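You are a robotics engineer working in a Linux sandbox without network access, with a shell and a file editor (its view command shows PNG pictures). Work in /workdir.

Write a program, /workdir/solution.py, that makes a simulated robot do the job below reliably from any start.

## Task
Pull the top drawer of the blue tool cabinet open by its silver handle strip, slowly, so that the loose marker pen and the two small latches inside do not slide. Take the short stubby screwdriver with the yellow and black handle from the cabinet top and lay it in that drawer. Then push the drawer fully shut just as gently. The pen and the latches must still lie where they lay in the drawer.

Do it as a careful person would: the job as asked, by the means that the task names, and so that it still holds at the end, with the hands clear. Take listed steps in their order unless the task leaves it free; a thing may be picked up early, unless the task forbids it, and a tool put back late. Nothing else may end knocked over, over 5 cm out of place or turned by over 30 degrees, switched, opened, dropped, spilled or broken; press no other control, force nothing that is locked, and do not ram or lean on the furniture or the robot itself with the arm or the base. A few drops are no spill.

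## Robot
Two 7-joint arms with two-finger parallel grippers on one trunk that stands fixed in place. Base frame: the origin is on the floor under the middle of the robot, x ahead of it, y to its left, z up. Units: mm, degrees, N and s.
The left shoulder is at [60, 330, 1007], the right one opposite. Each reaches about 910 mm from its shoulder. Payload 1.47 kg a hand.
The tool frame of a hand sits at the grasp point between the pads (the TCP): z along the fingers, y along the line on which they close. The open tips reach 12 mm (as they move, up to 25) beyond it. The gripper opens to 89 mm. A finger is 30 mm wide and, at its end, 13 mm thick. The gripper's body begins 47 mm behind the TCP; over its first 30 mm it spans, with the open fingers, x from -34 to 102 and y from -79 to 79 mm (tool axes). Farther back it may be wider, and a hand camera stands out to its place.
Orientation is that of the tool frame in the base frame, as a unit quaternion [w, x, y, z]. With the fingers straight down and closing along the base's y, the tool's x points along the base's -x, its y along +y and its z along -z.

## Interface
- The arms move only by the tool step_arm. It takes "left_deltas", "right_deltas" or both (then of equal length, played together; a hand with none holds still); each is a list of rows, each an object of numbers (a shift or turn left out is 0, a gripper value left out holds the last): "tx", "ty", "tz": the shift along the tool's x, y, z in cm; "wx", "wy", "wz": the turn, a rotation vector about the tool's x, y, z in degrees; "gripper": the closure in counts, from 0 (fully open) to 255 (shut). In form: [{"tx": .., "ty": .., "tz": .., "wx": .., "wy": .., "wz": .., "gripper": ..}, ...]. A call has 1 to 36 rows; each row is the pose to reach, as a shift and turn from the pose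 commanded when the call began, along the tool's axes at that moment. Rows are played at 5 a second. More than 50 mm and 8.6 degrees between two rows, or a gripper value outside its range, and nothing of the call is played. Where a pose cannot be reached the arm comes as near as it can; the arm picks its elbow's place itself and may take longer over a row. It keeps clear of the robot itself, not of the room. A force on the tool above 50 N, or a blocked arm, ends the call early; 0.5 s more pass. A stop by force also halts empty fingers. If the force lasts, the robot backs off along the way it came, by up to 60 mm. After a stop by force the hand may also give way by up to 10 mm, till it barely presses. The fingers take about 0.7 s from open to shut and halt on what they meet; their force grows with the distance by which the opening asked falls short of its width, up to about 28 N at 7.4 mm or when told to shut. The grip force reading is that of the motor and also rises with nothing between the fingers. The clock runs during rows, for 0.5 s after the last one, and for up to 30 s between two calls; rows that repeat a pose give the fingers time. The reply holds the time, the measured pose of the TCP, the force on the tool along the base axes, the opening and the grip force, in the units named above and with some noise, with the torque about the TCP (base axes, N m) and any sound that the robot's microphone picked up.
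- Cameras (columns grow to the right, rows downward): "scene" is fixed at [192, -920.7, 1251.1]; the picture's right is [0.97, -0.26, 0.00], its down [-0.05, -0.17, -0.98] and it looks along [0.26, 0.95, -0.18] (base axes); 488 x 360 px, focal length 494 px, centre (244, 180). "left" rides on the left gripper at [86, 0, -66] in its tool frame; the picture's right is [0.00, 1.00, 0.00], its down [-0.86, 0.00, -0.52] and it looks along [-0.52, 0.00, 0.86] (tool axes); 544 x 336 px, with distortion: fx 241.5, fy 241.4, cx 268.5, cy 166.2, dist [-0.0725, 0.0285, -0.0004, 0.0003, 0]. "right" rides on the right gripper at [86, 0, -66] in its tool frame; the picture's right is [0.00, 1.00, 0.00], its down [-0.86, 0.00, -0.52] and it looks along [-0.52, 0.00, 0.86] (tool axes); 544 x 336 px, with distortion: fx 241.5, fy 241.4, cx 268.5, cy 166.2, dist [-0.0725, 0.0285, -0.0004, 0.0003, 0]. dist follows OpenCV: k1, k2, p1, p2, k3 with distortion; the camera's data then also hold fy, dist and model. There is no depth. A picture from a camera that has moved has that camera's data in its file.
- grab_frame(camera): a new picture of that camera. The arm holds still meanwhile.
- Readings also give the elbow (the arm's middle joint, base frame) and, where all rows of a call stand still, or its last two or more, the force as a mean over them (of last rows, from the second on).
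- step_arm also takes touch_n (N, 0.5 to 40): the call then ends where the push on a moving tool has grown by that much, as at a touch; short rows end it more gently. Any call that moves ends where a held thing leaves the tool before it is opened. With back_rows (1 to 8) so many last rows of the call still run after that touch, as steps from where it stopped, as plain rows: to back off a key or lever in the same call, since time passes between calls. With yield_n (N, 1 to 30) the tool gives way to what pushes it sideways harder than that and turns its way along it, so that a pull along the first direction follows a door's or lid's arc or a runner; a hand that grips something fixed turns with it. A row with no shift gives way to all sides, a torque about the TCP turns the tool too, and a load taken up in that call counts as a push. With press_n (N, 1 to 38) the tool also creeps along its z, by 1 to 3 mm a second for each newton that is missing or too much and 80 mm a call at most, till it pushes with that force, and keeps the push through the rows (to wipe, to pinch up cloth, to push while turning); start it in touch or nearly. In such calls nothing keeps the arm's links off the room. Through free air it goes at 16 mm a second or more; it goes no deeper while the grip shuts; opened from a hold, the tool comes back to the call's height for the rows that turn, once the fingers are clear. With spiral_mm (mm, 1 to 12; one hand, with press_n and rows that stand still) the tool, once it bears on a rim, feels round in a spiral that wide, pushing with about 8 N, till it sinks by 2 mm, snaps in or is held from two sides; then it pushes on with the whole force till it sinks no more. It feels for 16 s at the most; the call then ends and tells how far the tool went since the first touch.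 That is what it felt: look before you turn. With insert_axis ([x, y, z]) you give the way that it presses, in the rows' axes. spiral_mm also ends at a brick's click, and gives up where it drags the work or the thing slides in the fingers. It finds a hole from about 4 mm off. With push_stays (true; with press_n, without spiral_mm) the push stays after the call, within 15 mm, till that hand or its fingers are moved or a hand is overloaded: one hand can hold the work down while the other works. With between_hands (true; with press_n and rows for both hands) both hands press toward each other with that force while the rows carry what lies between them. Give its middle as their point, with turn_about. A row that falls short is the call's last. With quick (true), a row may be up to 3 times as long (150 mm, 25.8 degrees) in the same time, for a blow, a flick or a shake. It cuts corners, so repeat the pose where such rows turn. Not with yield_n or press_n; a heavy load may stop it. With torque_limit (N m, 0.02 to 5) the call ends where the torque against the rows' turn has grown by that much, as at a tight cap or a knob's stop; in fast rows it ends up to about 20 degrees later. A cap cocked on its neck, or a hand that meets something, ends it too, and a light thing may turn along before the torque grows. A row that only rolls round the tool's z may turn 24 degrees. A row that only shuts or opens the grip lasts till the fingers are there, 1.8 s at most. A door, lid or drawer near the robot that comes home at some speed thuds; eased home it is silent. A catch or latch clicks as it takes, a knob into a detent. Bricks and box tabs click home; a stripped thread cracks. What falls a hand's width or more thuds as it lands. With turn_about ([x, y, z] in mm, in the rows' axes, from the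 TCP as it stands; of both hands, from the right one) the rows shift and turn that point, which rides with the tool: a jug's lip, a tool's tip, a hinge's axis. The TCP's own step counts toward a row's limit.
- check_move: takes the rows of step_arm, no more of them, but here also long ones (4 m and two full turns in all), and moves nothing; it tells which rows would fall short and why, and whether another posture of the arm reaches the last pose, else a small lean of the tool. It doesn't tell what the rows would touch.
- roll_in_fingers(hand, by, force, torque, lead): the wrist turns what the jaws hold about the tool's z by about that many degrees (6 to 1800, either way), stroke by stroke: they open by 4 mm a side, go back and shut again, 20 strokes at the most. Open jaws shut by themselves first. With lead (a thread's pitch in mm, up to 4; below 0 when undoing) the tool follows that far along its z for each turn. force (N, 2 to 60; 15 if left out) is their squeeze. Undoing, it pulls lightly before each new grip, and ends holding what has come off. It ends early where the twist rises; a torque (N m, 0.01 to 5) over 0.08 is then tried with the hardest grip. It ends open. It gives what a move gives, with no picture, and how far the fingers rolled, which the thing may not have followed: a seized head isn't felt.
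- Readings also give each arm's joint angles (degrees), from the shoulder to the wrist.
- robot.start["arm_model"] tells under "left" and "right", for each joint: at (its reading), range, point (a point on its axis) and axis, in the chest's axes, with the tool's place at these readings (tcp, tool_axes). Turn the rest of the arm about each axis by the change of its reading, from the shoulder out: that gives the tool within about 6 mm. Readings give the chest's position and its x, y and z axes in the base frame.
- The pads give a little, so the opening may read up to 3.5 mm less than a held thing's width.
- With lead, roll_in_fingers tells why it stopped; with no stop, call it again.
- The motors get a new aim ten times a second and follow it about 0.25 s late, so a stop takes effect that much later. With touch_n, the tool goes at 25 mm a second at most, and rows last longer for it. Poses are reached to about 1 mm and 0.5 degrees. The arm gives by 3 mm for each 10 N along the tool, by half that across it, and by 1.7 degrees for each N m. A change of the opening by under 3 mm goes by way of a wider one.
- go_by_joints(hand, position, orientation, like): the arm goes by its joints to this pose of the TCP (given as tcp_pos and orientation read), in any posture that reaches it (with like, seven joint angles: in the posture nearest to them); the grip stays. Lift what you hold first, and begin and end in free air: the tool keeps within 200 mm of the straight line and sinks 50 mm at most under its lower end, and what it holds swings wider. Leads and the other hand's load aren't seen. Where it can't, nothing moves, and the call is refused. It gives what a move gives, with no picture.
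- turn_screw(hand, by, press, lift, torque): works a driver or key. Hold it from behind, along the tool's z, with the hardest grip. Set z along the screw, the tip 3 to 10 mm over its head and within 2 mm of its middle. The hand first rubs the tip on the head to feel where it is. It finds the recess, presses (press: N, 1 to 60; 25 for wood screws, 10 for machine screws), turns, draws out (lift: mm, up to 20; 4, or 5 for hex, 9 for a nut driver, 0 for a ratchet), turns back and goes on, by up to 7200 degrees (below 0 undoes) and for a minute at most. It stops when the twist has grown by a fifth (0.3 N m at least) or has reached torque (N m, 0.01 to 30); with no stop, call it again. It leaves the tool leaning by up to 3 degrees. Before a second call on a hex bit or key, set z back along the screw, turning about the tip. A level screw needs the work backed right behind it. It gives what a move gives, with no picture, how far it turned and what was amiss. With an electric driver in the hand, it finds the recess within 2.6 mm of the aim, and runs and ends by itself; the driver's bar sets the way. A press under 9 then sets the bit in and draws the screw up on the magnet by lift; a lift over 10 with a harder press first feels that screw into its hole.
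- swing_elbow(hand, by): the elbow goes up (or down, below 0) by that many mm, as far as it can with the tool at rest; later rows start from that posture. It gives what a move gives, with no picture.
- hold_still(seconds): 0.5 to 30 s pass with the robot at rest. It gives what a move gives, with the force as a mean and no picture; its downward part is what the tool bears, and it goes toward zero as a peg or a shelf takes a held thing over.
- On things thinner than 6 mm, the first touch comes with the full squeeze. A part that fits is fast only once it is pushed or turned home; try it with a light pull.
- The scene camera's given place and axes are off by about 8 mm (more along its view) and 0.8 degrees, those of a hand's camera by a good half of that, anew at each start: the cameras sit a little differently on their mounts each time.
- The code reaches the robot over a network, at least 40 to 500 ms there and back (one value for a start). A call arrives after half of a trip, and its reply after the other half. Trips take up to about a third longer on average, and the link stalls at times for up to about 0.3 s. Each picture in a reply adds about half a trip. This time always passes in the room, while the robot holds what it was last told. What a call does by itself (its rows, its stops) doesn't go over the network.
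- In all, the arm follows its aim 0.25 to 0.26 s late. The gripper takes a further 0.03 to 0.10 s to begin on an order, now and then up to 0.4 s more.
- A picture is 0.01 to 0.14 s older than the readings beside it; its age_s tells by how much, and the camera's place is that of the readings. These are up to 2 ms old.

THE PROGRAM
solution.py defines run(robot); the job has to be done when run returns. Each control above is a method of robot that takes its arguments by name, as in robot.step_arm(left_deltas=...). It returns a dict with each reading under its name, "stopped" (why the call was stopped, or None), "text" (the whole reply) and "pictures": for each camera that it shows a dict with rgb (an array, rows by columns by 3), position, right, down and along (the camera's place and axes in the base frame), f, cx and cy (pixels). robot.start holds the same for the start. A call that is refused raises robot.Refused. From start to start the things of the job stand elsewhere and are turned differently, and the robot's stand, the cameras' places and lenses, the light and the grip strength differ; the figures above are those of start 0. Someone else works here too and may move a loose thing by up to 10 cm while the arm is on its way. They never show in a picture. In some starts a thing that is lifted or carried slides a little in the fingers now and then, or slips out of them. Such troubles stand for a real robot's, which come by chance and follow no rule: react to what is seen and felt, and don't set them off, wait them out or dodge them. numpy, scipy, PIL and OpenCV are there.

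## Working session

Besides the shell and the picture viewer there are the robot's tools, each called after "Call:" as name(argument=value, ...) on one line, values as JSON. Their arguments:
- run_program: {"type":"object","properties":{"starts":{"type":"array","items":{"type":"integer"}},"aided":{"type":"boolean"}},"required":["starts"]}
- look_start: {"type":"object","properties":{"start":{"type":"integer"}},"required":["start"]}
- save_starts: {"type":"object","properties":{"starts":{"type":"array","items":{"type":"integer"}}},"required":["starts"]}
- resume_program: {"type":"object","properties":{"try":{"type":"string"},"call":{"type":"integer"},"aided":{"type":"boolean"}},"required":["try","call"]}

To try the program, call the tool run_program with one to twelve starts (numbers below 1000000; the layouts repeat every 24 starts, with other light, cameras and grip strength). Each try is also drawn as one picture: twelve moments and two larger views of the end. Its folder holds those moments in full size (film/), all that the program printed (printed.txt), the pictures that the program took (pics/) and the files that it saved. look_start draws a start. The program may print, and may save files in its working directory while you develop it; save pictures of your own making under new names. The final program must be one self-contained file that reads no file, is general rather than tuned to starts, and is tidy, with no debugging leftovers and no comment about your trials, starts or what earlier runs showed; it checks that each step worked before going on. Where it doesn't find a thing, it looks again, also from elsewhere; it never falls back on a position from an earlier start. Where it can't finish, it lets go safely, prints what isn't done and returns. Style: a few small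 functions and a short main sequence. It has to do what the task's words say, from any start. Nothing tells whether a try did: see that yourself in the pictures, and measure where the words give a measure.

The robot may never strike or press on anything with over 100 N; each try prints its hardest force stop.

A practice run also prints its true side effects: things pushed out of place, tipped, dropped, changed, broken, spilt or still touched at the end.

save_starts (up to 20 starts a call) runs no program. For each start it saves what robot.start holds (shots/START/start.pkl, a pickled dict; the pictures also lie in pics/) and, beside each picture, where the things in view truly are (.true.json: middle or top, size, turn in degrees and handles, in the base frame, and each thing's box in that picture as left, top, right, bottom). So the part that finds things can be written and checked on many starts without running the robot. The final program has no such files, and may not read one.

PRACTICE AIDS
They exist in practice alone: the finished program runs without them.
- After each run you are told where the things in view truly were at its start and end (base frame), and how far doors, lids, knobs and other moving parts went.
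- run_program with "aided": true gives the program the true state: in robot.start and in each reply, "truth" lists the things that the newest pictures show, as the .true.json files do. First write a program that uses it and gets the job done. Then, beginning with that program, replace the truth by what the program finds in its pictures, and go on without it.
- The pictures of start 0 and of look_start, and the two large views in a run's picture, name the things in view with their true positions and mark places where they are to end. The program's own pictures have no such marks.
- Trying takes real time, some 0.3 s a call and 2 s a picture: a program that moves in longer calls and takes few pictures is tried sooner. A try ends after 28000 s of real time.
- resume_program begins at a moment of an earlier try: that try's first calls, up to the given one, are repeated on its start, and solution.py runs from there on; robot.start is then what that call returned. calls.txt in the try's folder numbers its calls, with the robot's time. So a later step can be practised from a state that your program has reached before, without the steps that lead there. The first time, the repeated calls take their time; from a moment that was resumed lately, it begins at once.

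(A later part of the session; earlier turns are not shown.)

View /workdir/pics/maps.png

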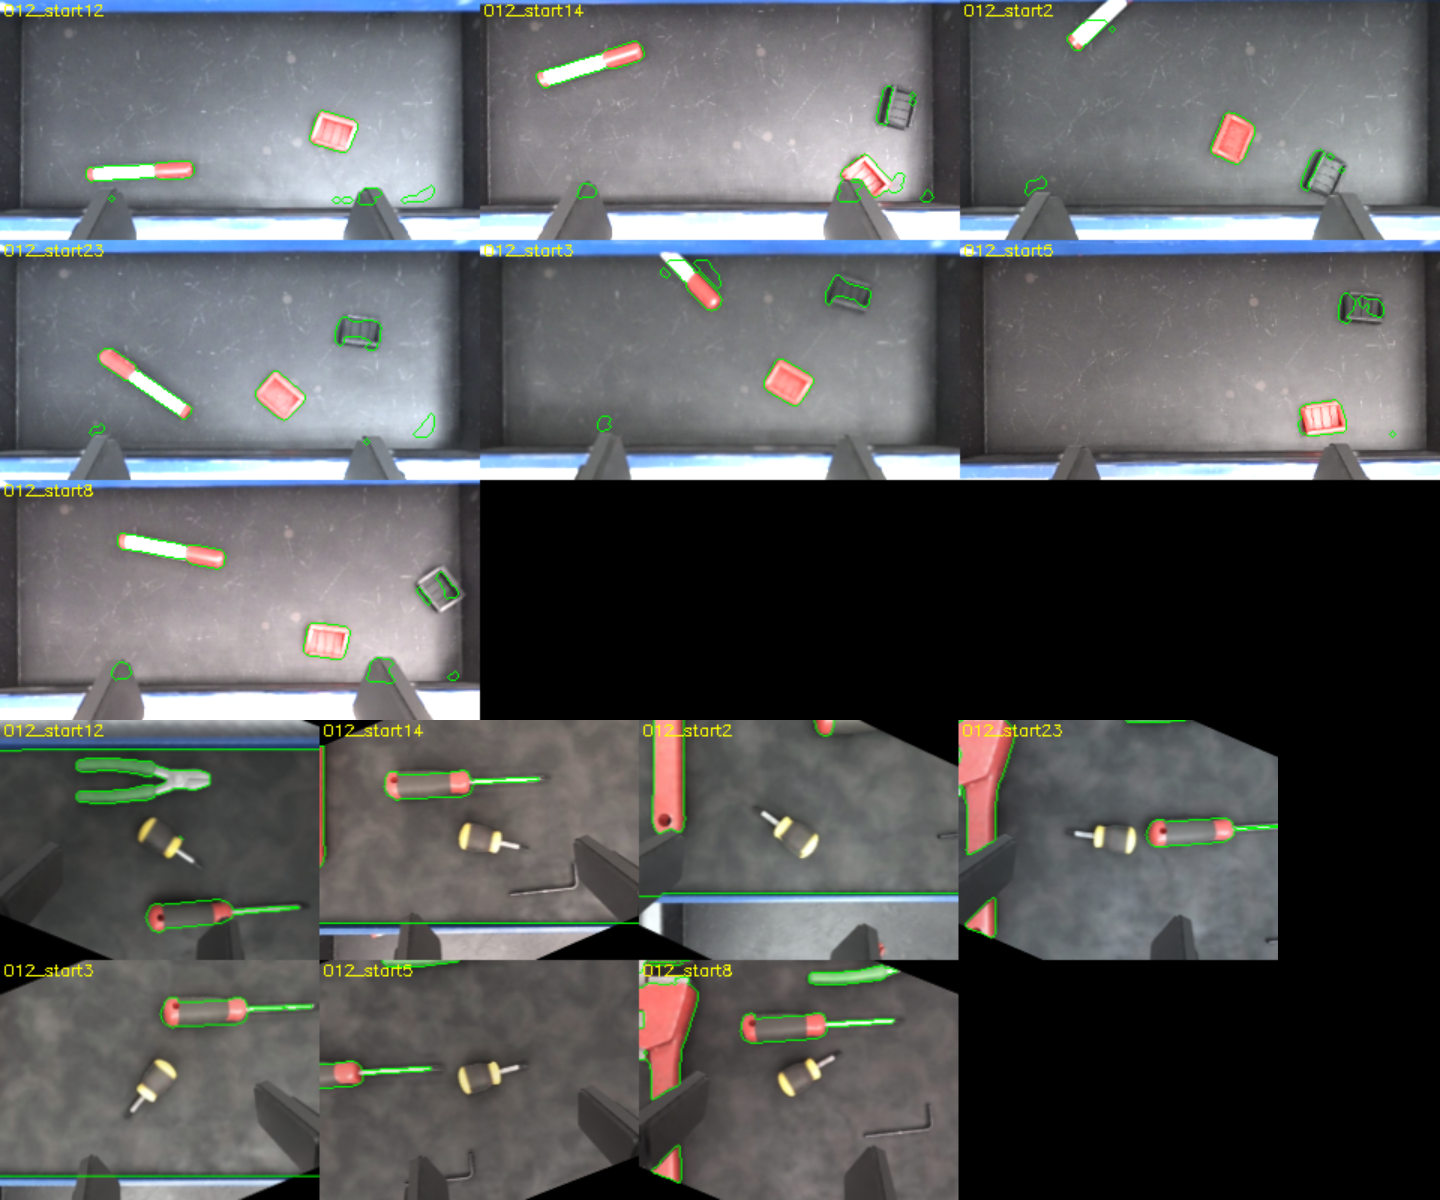

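```bash
cd /workdir/dev; ls; ls src; cat build.py; cat src/a_head.py src/b_see.py
```

```text
arm.py
base.py
build.py
e1.py
e2.py
e3.py
lg.py
lib.py
m1.py
m2.py
m3.py
m4.py
m5.py
m6.py
maps.py
mont.py
p1.py
spy.py
src
t1.py
t2.py
t3.py
x1.py
a_head.py
b_see.py
c_arm.py
d_plan.py
e_job.py
import sys,re
s=''.join(open(f'/workdir/dev/src/{n}.py').read() for n in('a_head','b_see','c_arm','d_plan','e_job'))
if sys.argv[1:]!=['final']:
    names=[n for n in re.findall(r'^def (\w+)',s,re.M) if n!='see_things' and n.startswith(('see_','plan_pull','plan_transfer','displacement','grip_strip','open_drawer','pick','same_','best_fit'))]
    s+=f'\nTRACED={names}\n'+open('/workdir/dev/spy.py').read()
open('/workdir/solution.py','w').write(s)
"""Open the tool cabinet's top drawer, lay the stubby screwdriver in it and shut it again.

Units are mm, degrees and N; poses are 4 x 4 matrices. Once the cabinet is found, all poses are in
its frame: origin on the floor under the middle of its front, x into it, y to its left, z up.
"""
import contextlib
import itertools

import cv2
import numpy as np
from scipy import ndimage
from scipy.optimize import least_squares
from scipy.spatial.transform import Rotation

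# The cabinet and its top drawer.
DEPTH, HALF_WIDTH, RIM_WIDTH, WALL_X = 460, 343, 9, 490
MAT_Z, RIM_Z, TOOLS_Z = 960, 970, 993
STRIP_Z, STRIP_OUT = 916, 34
DRAWER_HALF_WIDTH, PANEL_THICKNESS = 300, 19
FLOOR_Z, CONTENTS_Z, PANEL_Z = 852, 872, 934
TRAVEL, CATCH_LENGTH = 240, 24

# The screwdriver, from the middle of its handle: place along the axis, radius, look from there on.
DARK, YELLOW, STEEL = 0, 1, 2
PROFILE = np.array([(-25.5, 0, YELLOW), (-24.5, 8, YELLOW), (-21, 14.5, YELLOW), (-17, 17.3, YELLOW),
                    (-13.5, 17.3, DARK), (8, 16.3, DARK), (17.5, 13, YELLOW), (25, 14, YELLOW),
                    (29, 10, YELLOW), (30, 3.2, STEEL), (56, 3.2, DARK), (69, 1, DARK)])
AXIS_HEIGHT, AXIS_DIP = 16.5, 4

# The robot.
FULL_OPENING, TIP_REACH, FINGER_HALF_WIDTH = 89, 25, 15
WRIST_BACK, WRIST_OFFSET, WRIST_REACH = 247, 76, 640
CAMERA_PLACE, CAMERA_LEAN = (86, 0, -66), 31.2
MAST = (-125, 0, 0)
GIVE = 0.15                             # of the arm, sideways, mm/N
CARRY_Z, HOVER_Z = 1040, 1120
TIP_HEIGHT = 6                          # the fingertips stay above flat things on the mat
CREEP, GLIDE = 3.5, 12                  # mean speeds of the drawer in its catch and beyond it, mm/s
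STRIP_WIDTHS, STRIP_OPENING, STRIP_BITE, RETREAT = (19, 29), 52, 25, 35
HANDLE_WIDTHS, RELEASE_OPENING = (22, 48), 54

# Maps of the cabinet from above.
CELL = 2
MAP_X, MAP_Y = np.mgrid[-400:540:CELL, -420:420:CELL]
ON_MAT = (np.abs(MAP_X - DEPTH / 2) < DEPTH / 2 - RIM_WIDTH) & (np.abs(MAP_Y) < HALF_WIDTH - RIM_WIDTH)


class Trouble(Exception):
    """A step of the job did not work."""


# ---------------------------------------------------------------- geometry

def shift(x=0.0, y=0.0, z=0.0):
    """Translations; the arguments may be arrays."""
    offset = np.stack(np.broadcast_arrays(x, y, z), -1)
    pose = np.tile(np.eye(4), offset.shape[:-1] + (1, 1))
    pose[..., :3, 3] = offset
    return pose


def turn(axis, degrees):
    """Rotations about x, y or z; the angle may be an array."""
    i, j = {"x": (1, 2), "y": (2, 0), "z": (0, 1)}[axis]
    angle = np.radians(degrees)
    pose = np.tile(np.eye(4), np.shape(angle) + (1, 1))
    pose[..., i, i] = pose[..., j, j] = np.cos(angle)
    pose[..., j, i], pose[..., i, j] = np.sin(angle), -np.sin(angle)
    return pose


def hand_down(heading, pitch=0.0, roll=0.0):
    """Fingers down with the camera toward heading; pitch swings the fingertips that way."""
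    return turn("z", heading) @ turn("x", roll) @ turn("y", -pitch) @ turn("x", 180)


def apply(pose, points):
    return np.asarray(points) @ np.swapaxes(pose[..., :3, :3], -1, -2) + pose[..., None, :3, 3]


def heading_of(vector):
    return np.degrees(np.arctan2(vector[1], vector[0]))


def grid(*axes):
    """All combinations of the given values, one row each."""
    return np.array(list(itertools.product(*axes)), float)


# ---------------------------------------------------------------- seeing

def sample(picture, layers, points):
    """Values of picture-sized layers where the points appear; 0 outside of the picture."""
    local = apply(picture["view"], points)
    depth = np.maximum(local[..., 2], 1e-3)
    x, y = (np.clip(local[..., i] / depth, -2, 2) for i in (0, 1))
    k1, k2, p1, p2, k3 = picture["dist"]
    r = x * x + y * y
    gain = 1 + r * (k1 + r * (k2 + r * k3))
    column = picture["cx"] + picture["f"] * (x * gain + 2 * p1 * x * y + p2 * (r + 2 * x * x))
    row = picture["cy"] + picture["fy"] * (y * gain + 2 * p2 * x * y + p1 * (r + 2 * y * y))
    return cv2.remap(np.float32(layers), np.float32(column), np.float32(row), cv2.INTER_LINEAR)


def in_frame(picture, frame):
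    """The picture with the transform that takes points of that frame into its camera."""
    camera = shift(*picture["position"])
    camera[:3, :3] = np.transpose([picture["right"], picture["down"], picture["along"]])
    return dict(picture, view=np.linalg.inv(camera) @ frame)


def from_above(picture, layers, z):
    return sample(picture, layers, np.stack(np.broadcast_arrays(MAP_X, MAP_Y, z), -1))


def ramp(value, low, high):
    return np.clip((value - low) / (high - low), 0, 1)


def best_fit(score, guesses, steps):
    """The level pose, near one of the guesses (x, y, yaw), with the highest score; and that score."""
    def rate(rows):
        parts = np.array_split(rows, len(rows) // 1000 + 1)
        return np.concatenate([score(shift(p[:, 0], p[:, 1]) @ turn("z", p[:, 2])) for p in parts])

    around = grid(*[(0, -1, 1)] * 3) * steps
    found = guesses[np.argsort(-rate(guesses))[:12]]
    for scale in np.repeat(0.5 ** np.arange(1, 6), 2):
        near = found[:, None] + around * scale
        found = near[np.arange(len(near)), rate(near.reshape(-1, 3)).reshape(len(near), -1).argmax(1)]
    scores = rate(found)
    x, y, yaw = found[scores.argmax()]
    return shift(x, y) @ turn("z", yaw), scores.max()


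def blueness(picture):
    red, green, blue = np.moveaxis(np.float32(picture["rgb"]), -1, 0)
    return ramp((blue - red) / (red + green + blue + 30), 0.07, 0.17)


def see_cabinet(pictures):
    """The cabinet's pose from the blue rim around its dark mat, or None."""
    inner = HALF_WIDTH - RIM_WIDTH
    front = grid([RIM_WIDTH], np.linspace(-inner + 15, inner - 15, 24), [RIM_Z])
    side = grid(np.linspace(30, 330, 10), [inner], [MAT_Z + 3])
    rim = np.vstack([front - (6, 0, 0), side + (0, 6, 4), (side + (0, 6, 4)) * (1, -1, 1)])
    mat = np.vstack([front + (6, 0, 0), side - (0, 6, 3), (side - (0, 6, 3)) * (1, -1, 1)])
    layers = []
    for picture in pictures:
        blue = blueness(picture)
        dark = ramp(picture["rgb"].mean(2), 140, 100) * (1 - blue)
        layers.append([ndimage.gaussian_filter(layer, 1.5) for layer in (blue, dark)])

    def score(poses):
        return np.mean([sample(picture, blue, apply(poses, rim)) * sample(picture, dark, apply(poses, mat))
                        for picture, (blue, dark) in zip(pictures, layers)], (0, 2))

    guesses = grid(range(350, 850, 10), range(-450, 451, 25), range(-70, 71, 2))
    pose, quality = best_fit(score, guesses, (10, 25, 2))
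    return pose if quality > 0.25 else None


def screwdriver_surface():
    """Points on the screwdriver, their normals scaled by area, and their looks."""
    points, normals, looks = [], [], []
    angles = np.radians(range(-140, 141, 20))
    for (x0, r0, look), (x1, r1, _) in zip(PROFILE, PROFILE[1:]):
        rings = int(np.hypot(x1 - x0, r1 - r0) // 5 + 1)
        for part, angle in grid((np.arange(rings) + 0.5) / rings, angles):
            radius, out = r0 + part * (r1 - r0), np.array([0, np.sin(angle), np.cos(angle)])
            points.append((x0 + part * (x1 - x0), 0, 0) + radius * out)
            normals.append(((r0 - r1, 0, 0) + (x1 - x0) * out) * radius * (angles[1] - angles[0]) / rings)
            looks.append(int(look))
    lying = turn("y", AXIS_DIP)
    return apply(shift(z=AXIS_HEIGHT) @ lying, points), apply(lying, normals), np.array(looks)


def balanced(picture, region, z):
    """The picture's colours, tinted so that the ground in that region is grey; and that grey."""
    seen = from_above(picture, picture["rgb"], z)[region]
    seen = seen[seen.min(1) > 0]
    ground = np.maximum(np.median(seen, 0), 10) if len(seen) else np.full(3, 64.0)
    return picture["rgb"] * ground.mean() / ground + 1, ground.mean()


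def see_screwdriver(picture, region, z):
    """The pose of the screwdriver lying at height z within that region of the map, or None."""
    colours, ground = balanced(picture, region, z)
    light = colours[..., :2].min(2)
    bright = ramp(light, min(1.5 * ground, 175), min(2.1 * ground, 210)) * ramp(light / colours.max(2), 0.6, 0.75)
    tinted = bright * ramp(1 - colours[..., 2] / colours[..., 1], 0.1, 0.22)
    glare = ndimage.binary_propagation(tinted > 0.7, mask=picture["rgb"][..., :2].min(2) > 235)
    yellow = np.maximum(tinted, glare)
    seen = from_above(picture, yellow, z + AXIS_HEIGHT) * region
    spots = ndimage.gaussian_filter(seen, 10 / CELL)
    if spots.max() < 0.04:
        return None
    peak = np.unravel_index(spots.argmax(), spots.shape)
    camera = np.linalg.inv(picture["view"])[:3, 3] - (MAP_X[peak], MAP_Y[peak], z + AXIS_HEIGHT)
    camera /= np.linalg.norm(camera)
    area = seen[np.hypot(MAP_X - MAP_X[peak], MAP_Y - MAP_Y[peak]) < 70].sum() * CELL ** 2 * camera[2]
    layers = ndimage.gaussian_filter(np.dstack([1 - yellow, yellow, bright * (1 - tinted)]), (0.6, 0.6, 0))
    points, normals, looks = screwdriver_surface()
    parts = np.eye(3)[looks]

    def score(poses):
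        poses = shift(z=z) @ poses
        facing = np.maximum(camera @ poses[:, :3, :3] @ normals.T, 0)
        match = sample(picture, layers, apply(poses, points))[:, np.arange(len(looks)), looks]
        found, expected = (facing * match) @ parts, facing @ parts + 1
        expected[:, YELLOW] = (expected[:, YELLOW] + area) / 2
        return (found / expected) @ (0.25, 0.6, 0.15)

    guesses = grid(range(-36, 37, 6), range(-36, 37, 6), range(0, 360, 15)) + (MAP_X[peak], MAP_Y[peak], 0)
    pose, quality = best_fit(score, guesses, (6, 6, 15))
    return shift(z=z) @ pose if quality > 0.55 else None


def see_things(picture, region, z):
    """Maps of what stands out from the grey ground: what is coloured or bright, and what is dark."""
    colours, level = balanced(picture, region, z)
    colours = ndimage.gaussian_filter(from_above(picture, colours, z + 10), (1, 1, 0))
    grey = colours.mean(2)
    coarse = np.where(region & (grey > 0), grey, level)[::5, ::5]
    ground = cv2.resize(ndimage.median_filter(coarse, 11), grey.shape[::-1])
    light = (np.ptp(colours, axis=2) > 0.25 * np.maximum(grey, ground)) | (grey > np.minimum(1.5 * ground, 210))
    shade = np.minimum(ndimage.uniform_filter(grey, 5), ground) * region
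    return light & region, (shade < 0.87 * ndimage.grey_closing(shade, 70 // CELL)) & region


def outline(screwdriver):
    """Map of the ground that the screwdriver covers."""
    local = apply(np.linalg.inv(screwdriver), np.stack([MAP_X, MAP_Y, 0 * MAP_X], -1))
    return np.abs(local[..., 1]) < np.interp(local[..., 0], PROFILE[:, 0], PROFILE[:, 1], left=0, right=0)


def see_tools(picture, screwdriver):
    """Map of the rim and the other tools on the cabinet top; a dark grip joins two red ends."""
    tools = np.uint8(see_things(picture, ON_MAT, MAT_Z)[0] | ~ON_MAT)
    colours = from_above(picture, balanced(picture, ON_MAT, MAT_Z)[0], MAT_Z + AXIS_HEIGHT)
    red = ON_MAT & (colours[..., 0] > colours[..., 1] + 45)
    _, _, stats, centres = cv2.connectedComponentsWithStats(np.uint8(red))
    areas = stats[:, cv2.CC_STAT_AREA] * CELL ** 2
    for a, b in itertools.combinations(centres[(areas > 80) & (areas < 1600)], 2):
        if np.linalg.norm(a - b) * CELL < 115:
            cv2.line(tools, np.int32(a), np.int32(b), 1, 32 // CELL)
    return (tools > 0) & ~(ON_MAT & ndimage.binary_dilation(outline(screwdriver), iterations=3))


def drawer_floor(opening, inside=0):
    """Map of the floor of the open drawer, up to that far inside of the cabinet."""
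    return (MAP_X > PANEL_THICKNESS - opening) & (MAP_X < inside) & (np.abs(MAP_Y) < DRAWER_HALF_WIDTH)


def floor_in_view(picture, opening):
    """Map of the drawer's floor that the cabinet top leaves in view, less a border."""
    x, _, z = np.linalg.inv(picture["view"])[:3, 3]
    return ndimage.binary_erosion(drawer_floor(opening, x * (PANEL_Z - CONTENTS_Z) / (PANEL_Z - z)), iterations=3)


def see_contents(picture, opening):
    """Maps of the light and of the dark things in the drawer, without the floor's scratches."""
    return [ndimage.binary_opening(things, iterations=2)
            for things in see_things(picture, floor_in_view(picture, opening), FLOOR_Z)]


def same_contents(before, after, opening):
    """Whether the light things in the open part of the drawer are still seen in their places."""
    then, now = (see_contents(picture, opening)[0] for picture in (before, after))
    gone = then & drawer_floor(opening) & ~ndimage.binary_dilation(now, iterations=16 // CELL)
    return gone.sum() * CELL ** 2 < 200


def see_panel(picture, opening):
    """Whether the blue front panel of the drawer is seen that far out of the cabinet."""
    points = grid(np.arange(-8, 28, 3) - opening, range(-250, 251, 20), [PANEL_Z]).reshape(12, -1, 3)
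    return sample(picture, blueness(picture), points).mean(1).max() > 0.4
```

```bash
cd /workdir/dev; cat src/c_arm.py src/d_plan.py
```

```text
# ---------------------------------------------------------------- moving

class Arm:
    """One arm with its hand camera. Poses are in self.frame."""

    def __init__(self, robot, side):
        self.robot, self.side, self.reply = robot, side, robot.start
        self.model = {key: np.array(value) for key, value in robot.start["arm_model"][side].items()}
        self.chest = shift(*robot.start["chest position"])
        self.chest[:3, :3] = np.transpose(robot.start["chest axes"])
        self.left = 1 if side == "left" else -1
        self.frame = np.eye(4)

    def read(self, name):
        return np.array(self.reply[f"{self.side}_{name}"])

    def from_base(self, point):
        return apply(np.linalg.inv(self.frame), [point])[0]

    @property
    def pose(self):
        pose = shift(*self.read("tcp_pos"))
        pose[:3, :3] = Rotation.from_quat(np.roll(self.read("orientation"), -1)).as_matrix()
        return np.linalg.inv(self.frame) @ pose

    @property
    def force(self):
        return self.read("ft_force") @ self.frame[:3, :3]

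    @property
    def shoulder(self):
        return self.from_base(apply(self.chest, self.model["point"])[0])

    @property
    def rest(self):
        """Where the hand waits: high up, before its own shoulder and a little outward."""
        base = shift(*apply(self.chest, self.model["point"])[0]) @ shift(220, 90 * self.left, 260)
        return np.linalg.inv(self.frame) @ base @ hand_down(20 * self.left)

    def forward(self, joints):
        moved = np.linalg.inv(self.frame) @ self.chest
        turns = Rotation.from_rotvec(self.model["axis"] * (joints - self.model["at"])[:, None], degrees=True)
        for rotation, point in zip(turns.as_matrix(), self.model["point"]):
            step = shift(*(point - rotation @ point))
            step[:3, :3] = rotation
            moved = moved @ step
        tool = shift(*self.model["tcp"])
        tool[:3, :3] = self.model["tool_axes"].T
        return moved @ tool

    def stretch(self, poses):
        """The distance from the shoulder to the wrist that these poses need."""
        to_shoulder = self.shoulder - poses[..., :3, 3] + WRIST_BACK * poses[..., :3, 2]
        along = (to_shoulder * poses[..., :3, 2]).sum(-1)
        return np.hypot(along, np.sqrt((to_shoulder ** 2).sum(-1) - along ** 2) - WRIST_OFFSET)

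    def posture(self, pose, near=None):
        """Joint angles for the pose, near the given ones or else elbow up; None if there are none."""
        if near is None:
            bearing = heading_of((self.frame @ pose)[:3, 3] - apply(self.frame, [self.shoulder])[0])
            near = np.array([-self.left * bearing, 0, 0, 90, 0, 70, 0])

        def error(joints):
            off = np.linalg.inv(pose) @ self.forward(joints)
            twist = Rotation.from_matrix(off[:3, :3]).as_rotvec(degrees=True)
            return np.r_[off[:3, 3], 3 * twist, (joints - near) * (0.02, 0.01, 0.03, 0.01, 0.01, 0.01, 0.001)]

        found = least_squares(error, near, method="lm", xtol=1e-4, max_nfev=400)
        low, high = self.model["range"].T
        fits = np.linalg.norm(found.fun[:6]) < 1 and np.all((found.x > low + 8) & (found.x < high - 8))
        return found.x if fits else None

    def follows(self, poses, near=None):
        """The posture at the first of the poses if the arm can go on through all of them, else None."""
        first = joints = self.posture(poses[0], near)
        for pose in poses[1:]:
            joints = None if joints is None else self.posture(pose, joints)
        return None if joints is None else first

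    def play(self, rows, **options):
        self.reply = self.robot.step_arm(**{f"{self.side}_deltas": rows}, **options)
        return not self.reply["stopped"]

    def line(self, goal, speed=150, **options):
        """Move straight to the goal with a soft start and end. False if the move was stopped."""
        change = np.linalg.inv(self.pose) @ goal
        way, twist = change[:3, 3], Rotation.from_matrix(change[:3, :3]).as_rotvec(degrees=True)
        count = int(np.clip(max(5 * np.linalg.norm(way) / speed, np.linalg.norm(twist) / 5) + 1, 3, 34))
        shares = (1 - np.cos(np.pi * np.r_[1:count + 1, count, count] / count)) / 2
        keys = ("tx", "ty", "tz", "wx", "wy", "wz")
        return self.play([dict(zip(keys, (np.r_[way / 10, twist] * s).tolist())) for s in shares], **options)

    def travel(self, goal, speed=150):
        """A straight move through free air, which has to arrive."""
        if not self.line(goal, speed) or np.linalg.norm((self.pose - goal)[:3, 3]) > 10:
            raise Trouble(f"the {self.side} hand did not get through: {self.reply['stopped']}")

    def swing(self, goal, near=None):
        """Go by the joints, high above the cabinet, into a posture near the given one."""
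        self.rise()
        joints, base = self.posture(goal, near), self.frame @ goal
        if joints is None:
            raise Trouble(f"the {self.side} arm has no posture for its next move")
        self.reply = self.robot.go_by_joints(
            hand=self.side, position=base[:3, 3].tolist(), like=joints.tolist(),
            orientation=np.roll(Rotation.from_matrix(base[:3, :3]).as_quat(), 1).tolist())
        if self.reply["stopped"]:
            raise Trouble(f"the {self.side} arm was stopped: {self.reply['stopped']}")

    def rise(self):
        """Go up to hovering height; where the reach is short, backward along the fingers."""
        pose = self.pose
        if pose[2, 3] < HOVER_Z - 30:
            goal = shift(z=HOVER_Z - pose[2, 3]) @ pose
            self.travel(goal if self.stretch(goal) < WRIST_REACH - 20 else hover(pose))

    def park(self):
        if np.linalg.norm((self.pose - self.rest)[:3, 3]) > 20:
            self.swing(self.rest)

    def set_opening(self, width, rows=1):
        """Open or shut the fingers to that width, gradually if over several rows."""
        widths = np.r_[np.linspace(self.read("gripper_width"), width, rows + 1)[1:], width, width]
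        self.play([{"gripper": int(np.clip(255 * (1 - w / FULL_OPENING), 0, 255))} for w in widths])

    def holds(self, least, most):
        return least < self.read("gripper_width") < most

    def look(self):
        return in_frame(self.robot.grab_frame(camera=self.side)["pictures"][self.side], self.frame)

    def look_at(self, point, height, heading=None, least_slant=0):
        """A picture of the point from that much higher, as steep as can be; None if out of reach."""
        heading = heading_of(point - self.shoulder) if heading is None else heading
        for slant in range(least_slant, 46, 5):
            camera = shift(*point) @ hand_down(heading, slant) @ shift(z=-height / np.cos(np.radians(slant)))
            pose = camera @ turn("y", CAMERA_LEAN) @ shift(*np.negative(CAMERA_PLACE))
            joints = self.posture(pose) if self.stretch(pose) < WRIST_REACH - 20 else None
            if joints is not None:
                self.swing(pose, joints)
                return self.look()
        return None


def hover(pose):
    """The pose drawn back along the fingers up to hovering height."""
    return pose @ shift(z=(HOVER_Z - pose[..., 2, 3]) / pose[..., 2, 2])


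# ---------------------------------------------------------------- planning

def tip_reach(opening):
    """How far the fingertips stand beyond the TCP at that opening."""
    return TIP_REACH - 13 * (opening / FULL_OPENING) ** 2.8


def hand_points(opening):
    """Points that outline the hand, in its tool frame."""
    inner = opening / 2
    boxes = [((-15, 15), (inner, inner + 13), (-8, tip_reach(opening))),    # fingertip
             ((-15, 15), (inner, inner + 20), (-45, -15)),                  # finger
             ((-13, 13), (25, 79), (-95, -45)),                             # linkage
             ((-34, 34), (0, 55), (-155, -47)),                             # body
             ((-56, -34), (0, 22), (-122, -82)),                            # plug
             ((72, 110), (0, 16), (-102, -60)),                             # camera
             ((-45, 45), (0, 45), (-290, -160))]                            # wrist
    half = np.vstack([grid(np.linspace(*x, 3), y, np.linspace(*z, 3)) for x, y, z in boxes])
    return np.vstack([half, half * (1, -1, 1)])


def distance_map(taken):
    """Distance to the marked cells, negative inside of them."""
    if not taken.any():
        return np.full(taken.shape, 1000.0)
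    return CELL * (ndimage.distance_transform_edt(~taken) - ndimage.distance_transform_edt(taken))


def cells_of(points):
    return (np.clip(np.rint((points[..., 0] - MAP_X[0, 0]) / CELL).astype(int), 0, MAP_X.shape[0] - 1),
            np.clip(np.rint((points[..., 1] - MAP_Y[0, 0]) / CELL).astype(int), 0, MAP_X.shape[1] - 1))


def clearance(points, obstacles):
    """The least gap between each set of points and the obstacles, given as (distance map, top)."""
    cells = cells_of(points)
    return np.min([np.maximum(distance[cells], points[..., 2] - top).min(-1) for distance, top in obstacles], 0)


def plan_pull(arms):
    """An arm, its level pose at the front of the strip, and a posture near that pose.

    The drawer comes out close to the robot, so the hand needs the most room that there is between
    the mast and the shoulders; it may slant inward for that, with its camera trailing.
    """
    near, farthest, options = np.array([50, 10, 0, 130, -130, 70, 70]), TRAVEL + RETREAT, []
    for arm, other in (arms, arms[::-1]):
        for y, slant in grid(range(-220, 221, 10), (0, 15, 25, 35)):
            pose = shift(-STRIP_OUT, y, STRIP_Z) @ hand_down(-slant * arm.left, 90) @ turn("z", 90 * arm.left)
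            mast, path = arm.from_base(MAST), shift(np.linspace(-farthest, 0, 7)) @ pose
            gaps = [np.linalg.norm((apply(path, [part]) - point)[..., :2], axis=-1).min() - least
                    for part, point, least in (((0, 0, -WRIST_BACK), mast, 135),
                                               ((-WRIST_OFFSET, 0, -WRIST_BACK), mast, 155),
                                               ((0, 0, -WRIST_BACK), arm.shoulder, 270),
                                               ((0, 0, -WRIST_BACK), other.shoulder, 240),
                                               (CAMERA_PLACE, other.shoulder, 185))]
            room = min(*gaps, WRIST_REACH - 50 - arm.stretch(pose), 30)
            options.append((0.3 * slant + 0.02 * abs(y) - room, arm, pose))
    for _, arm, pose in sorted(options, key=lambda option: option[0])[:40]:
        path = [shift(-x, 0, z - STRIP_Z) @ pose for x, z in (
            (60, HOVER_Z), (60, STRIP_Z), (0, STRIP_Z), (farthest, STRIP_Z), (farthest, HOVER_Z))]
        if arm.follows(path, near) is not None:
            return arm, pose, near
    raise Trouble("neither hand can follow the drawer's strip")


def plan_grips(arms, screwdriver, obstacles):
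    """Ways to grip the handle, best first, as (arm, pose, opening).

    The hand is upright and square to the handle unless reach or the neighbours ask for more.
    """
    flip, skew, pitch, roll, aside, along = grid(
        (0, 180), range(-30, 31, 10), range(-10, 61, 10), (-16, -8, 0, 8, 16), (-4, 0, 4), (-5, 0, 5)).T
    turned = hand_down(flip + skew, pitch, roll)
    awkward = 0.15 * np.abs(pitch) + 0.02 * skew ** 2 + 0.08 * roll ** 2 + 0.5 * np.abs(aside) + 0.5 * np.abs(along)
    options = []
    for opening in (50, 58, 68):
        lowest = np.minimum(*[apply(turned, hand_points(w))[..., 2].min(1) for w in (opening, 34)])
        back = -13 * turned[:, :3, 2]
        poses = screwdriver @ shift(back[:, 0] + along, back[:, 1] + aside, TIP_HEIGHT - lowest) @ turned
        gap = np.min([clearance(apply(poses @ shift(z=-way), hand_points(opening)), obstacles)
                      for way in (0, 25, 50)], 0)
        for arm in arms:
            stretch = np.maximum(arm.stretch(shift(z=CARRY_Z - poses[:, 2, 3]) @ poses), arm.stretch(hover(poses)))
            cost = (awkward + 3 * np.maximum(8 - gap, 0) + 0.7 * np.maximum(14 - gap, 0) + 0.05 * opening
                    + 0.05 * np.maximum(stretch - 580, 0))
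            options += [(cost[i], arm, poses[i], opening) for i in np.flatnonzero(stretch < WRIST_REACH)]
    return [option[1:] for option in sorted(options, key=lambda option: option[0])]


def plan_places(arm, grip, screwdriver, contents, opening):
    """Poses of the hand that lay the screwdriver on free floor of the drawer, best first."""
    x, y, yaw = grid(np.arange(50 - opening, -30, 12), range(-240, 241, 16), range(-150, 151, 15)).T
    spots = shift(x, y, FLOOR_Z) @ turn("z", yaw + heading_of(screwdriver[:3, 0]))
    held = np.linalg.inv(screwdriver) @ grip
    poses = spots @ held
    points = np.vstack([apply(held, hand_points(RELEASE_OPENING)), screwdriver_surface()[0][::11]])
    furniture = [(distance_map(~drawer_floor(opening)), PANEL_Z), (distance_map(MAP_X > 0), TOOLS_Z)]
    walls = np.concatenate([clearance(apply(part, points), furniture) for part in np.array_split(spots, 20)])
    distance = distance_map(contents)
    low = points[points[:, 2] < CONTENTS_Z - FLOOR_Z + 15]
    free = distance[cells_of(apply(spots, low))].min(1)
    flown_over = np.minimum.accumulate(distance[::-1])[::-1][cells_of(spots[:, :3, 3])]
    inward = -arm.left * (arm.frame @ poses)[:, 1, 3]
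    stretch = arm.stretch(poses)
    cost = (0.03 * np.abs(yaw) + 0.02 * np.abs(y - screwdriver[1, 3]) + 0.1 * np.maximum(inward - 50, 0)
            - 1.5 * np.minimum(walls, 30) - np.minimum(free, 45) - 0.3 * np.minimum(free, 100)
            - 0.2 * np.minimum(flown_over, 90))
    usable = np.flatnonzero((walls > 12) & (free > 12) & (inward < 170) & (stretch > 250) & (stretch < 600))
    return poses[usable[np.argsort(cost[usable])]]


def carry_path(grip, place):
    """Up, over the cabinet top to its front edge, and only then out over the drawer."""
    above = shift(z=CARRY_Z - place[2, 3]) @ place
    return [shift(z=CARRY_Z - grip[2, 3]) @ grip, shift(70 - above[0, 3]) @ above, above]


def plan_transfer(arms, screwdriver, tools, contents, opening):
    """An arm, its posture above the grip, the grip, the fingers' opening and the place in the drawer."""
    obstacles = [(distance_map(tools | outline(screwdriver)), TOOLS_Z), (distance_map(MAP_X > WALL_X), 3000)]
    tried = set()
    for arm, grip, width in plan_grips(arms, screwdriver, obstacles):
        kind = (arm.side, *np.round(2 * grip[:3, :3].ravel()))
        if kind in tried or len(tried) > 20:
            continue
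        tried.add(kind)
        if arm.follows([hover(grip), grip]) is None:
            continue
        places = plan_places(arm, grip, screwdriver, contents, opening)
        for place in places[:1500:100]:
            joints = arm.follows([hover(grip), grip, *carry_path(grip, place), place])
            if joints is not None:
                return arm, joints, grip, width, place
    raise Trouble("there is no way to take the screwdriver to a free place in the drawer")
```

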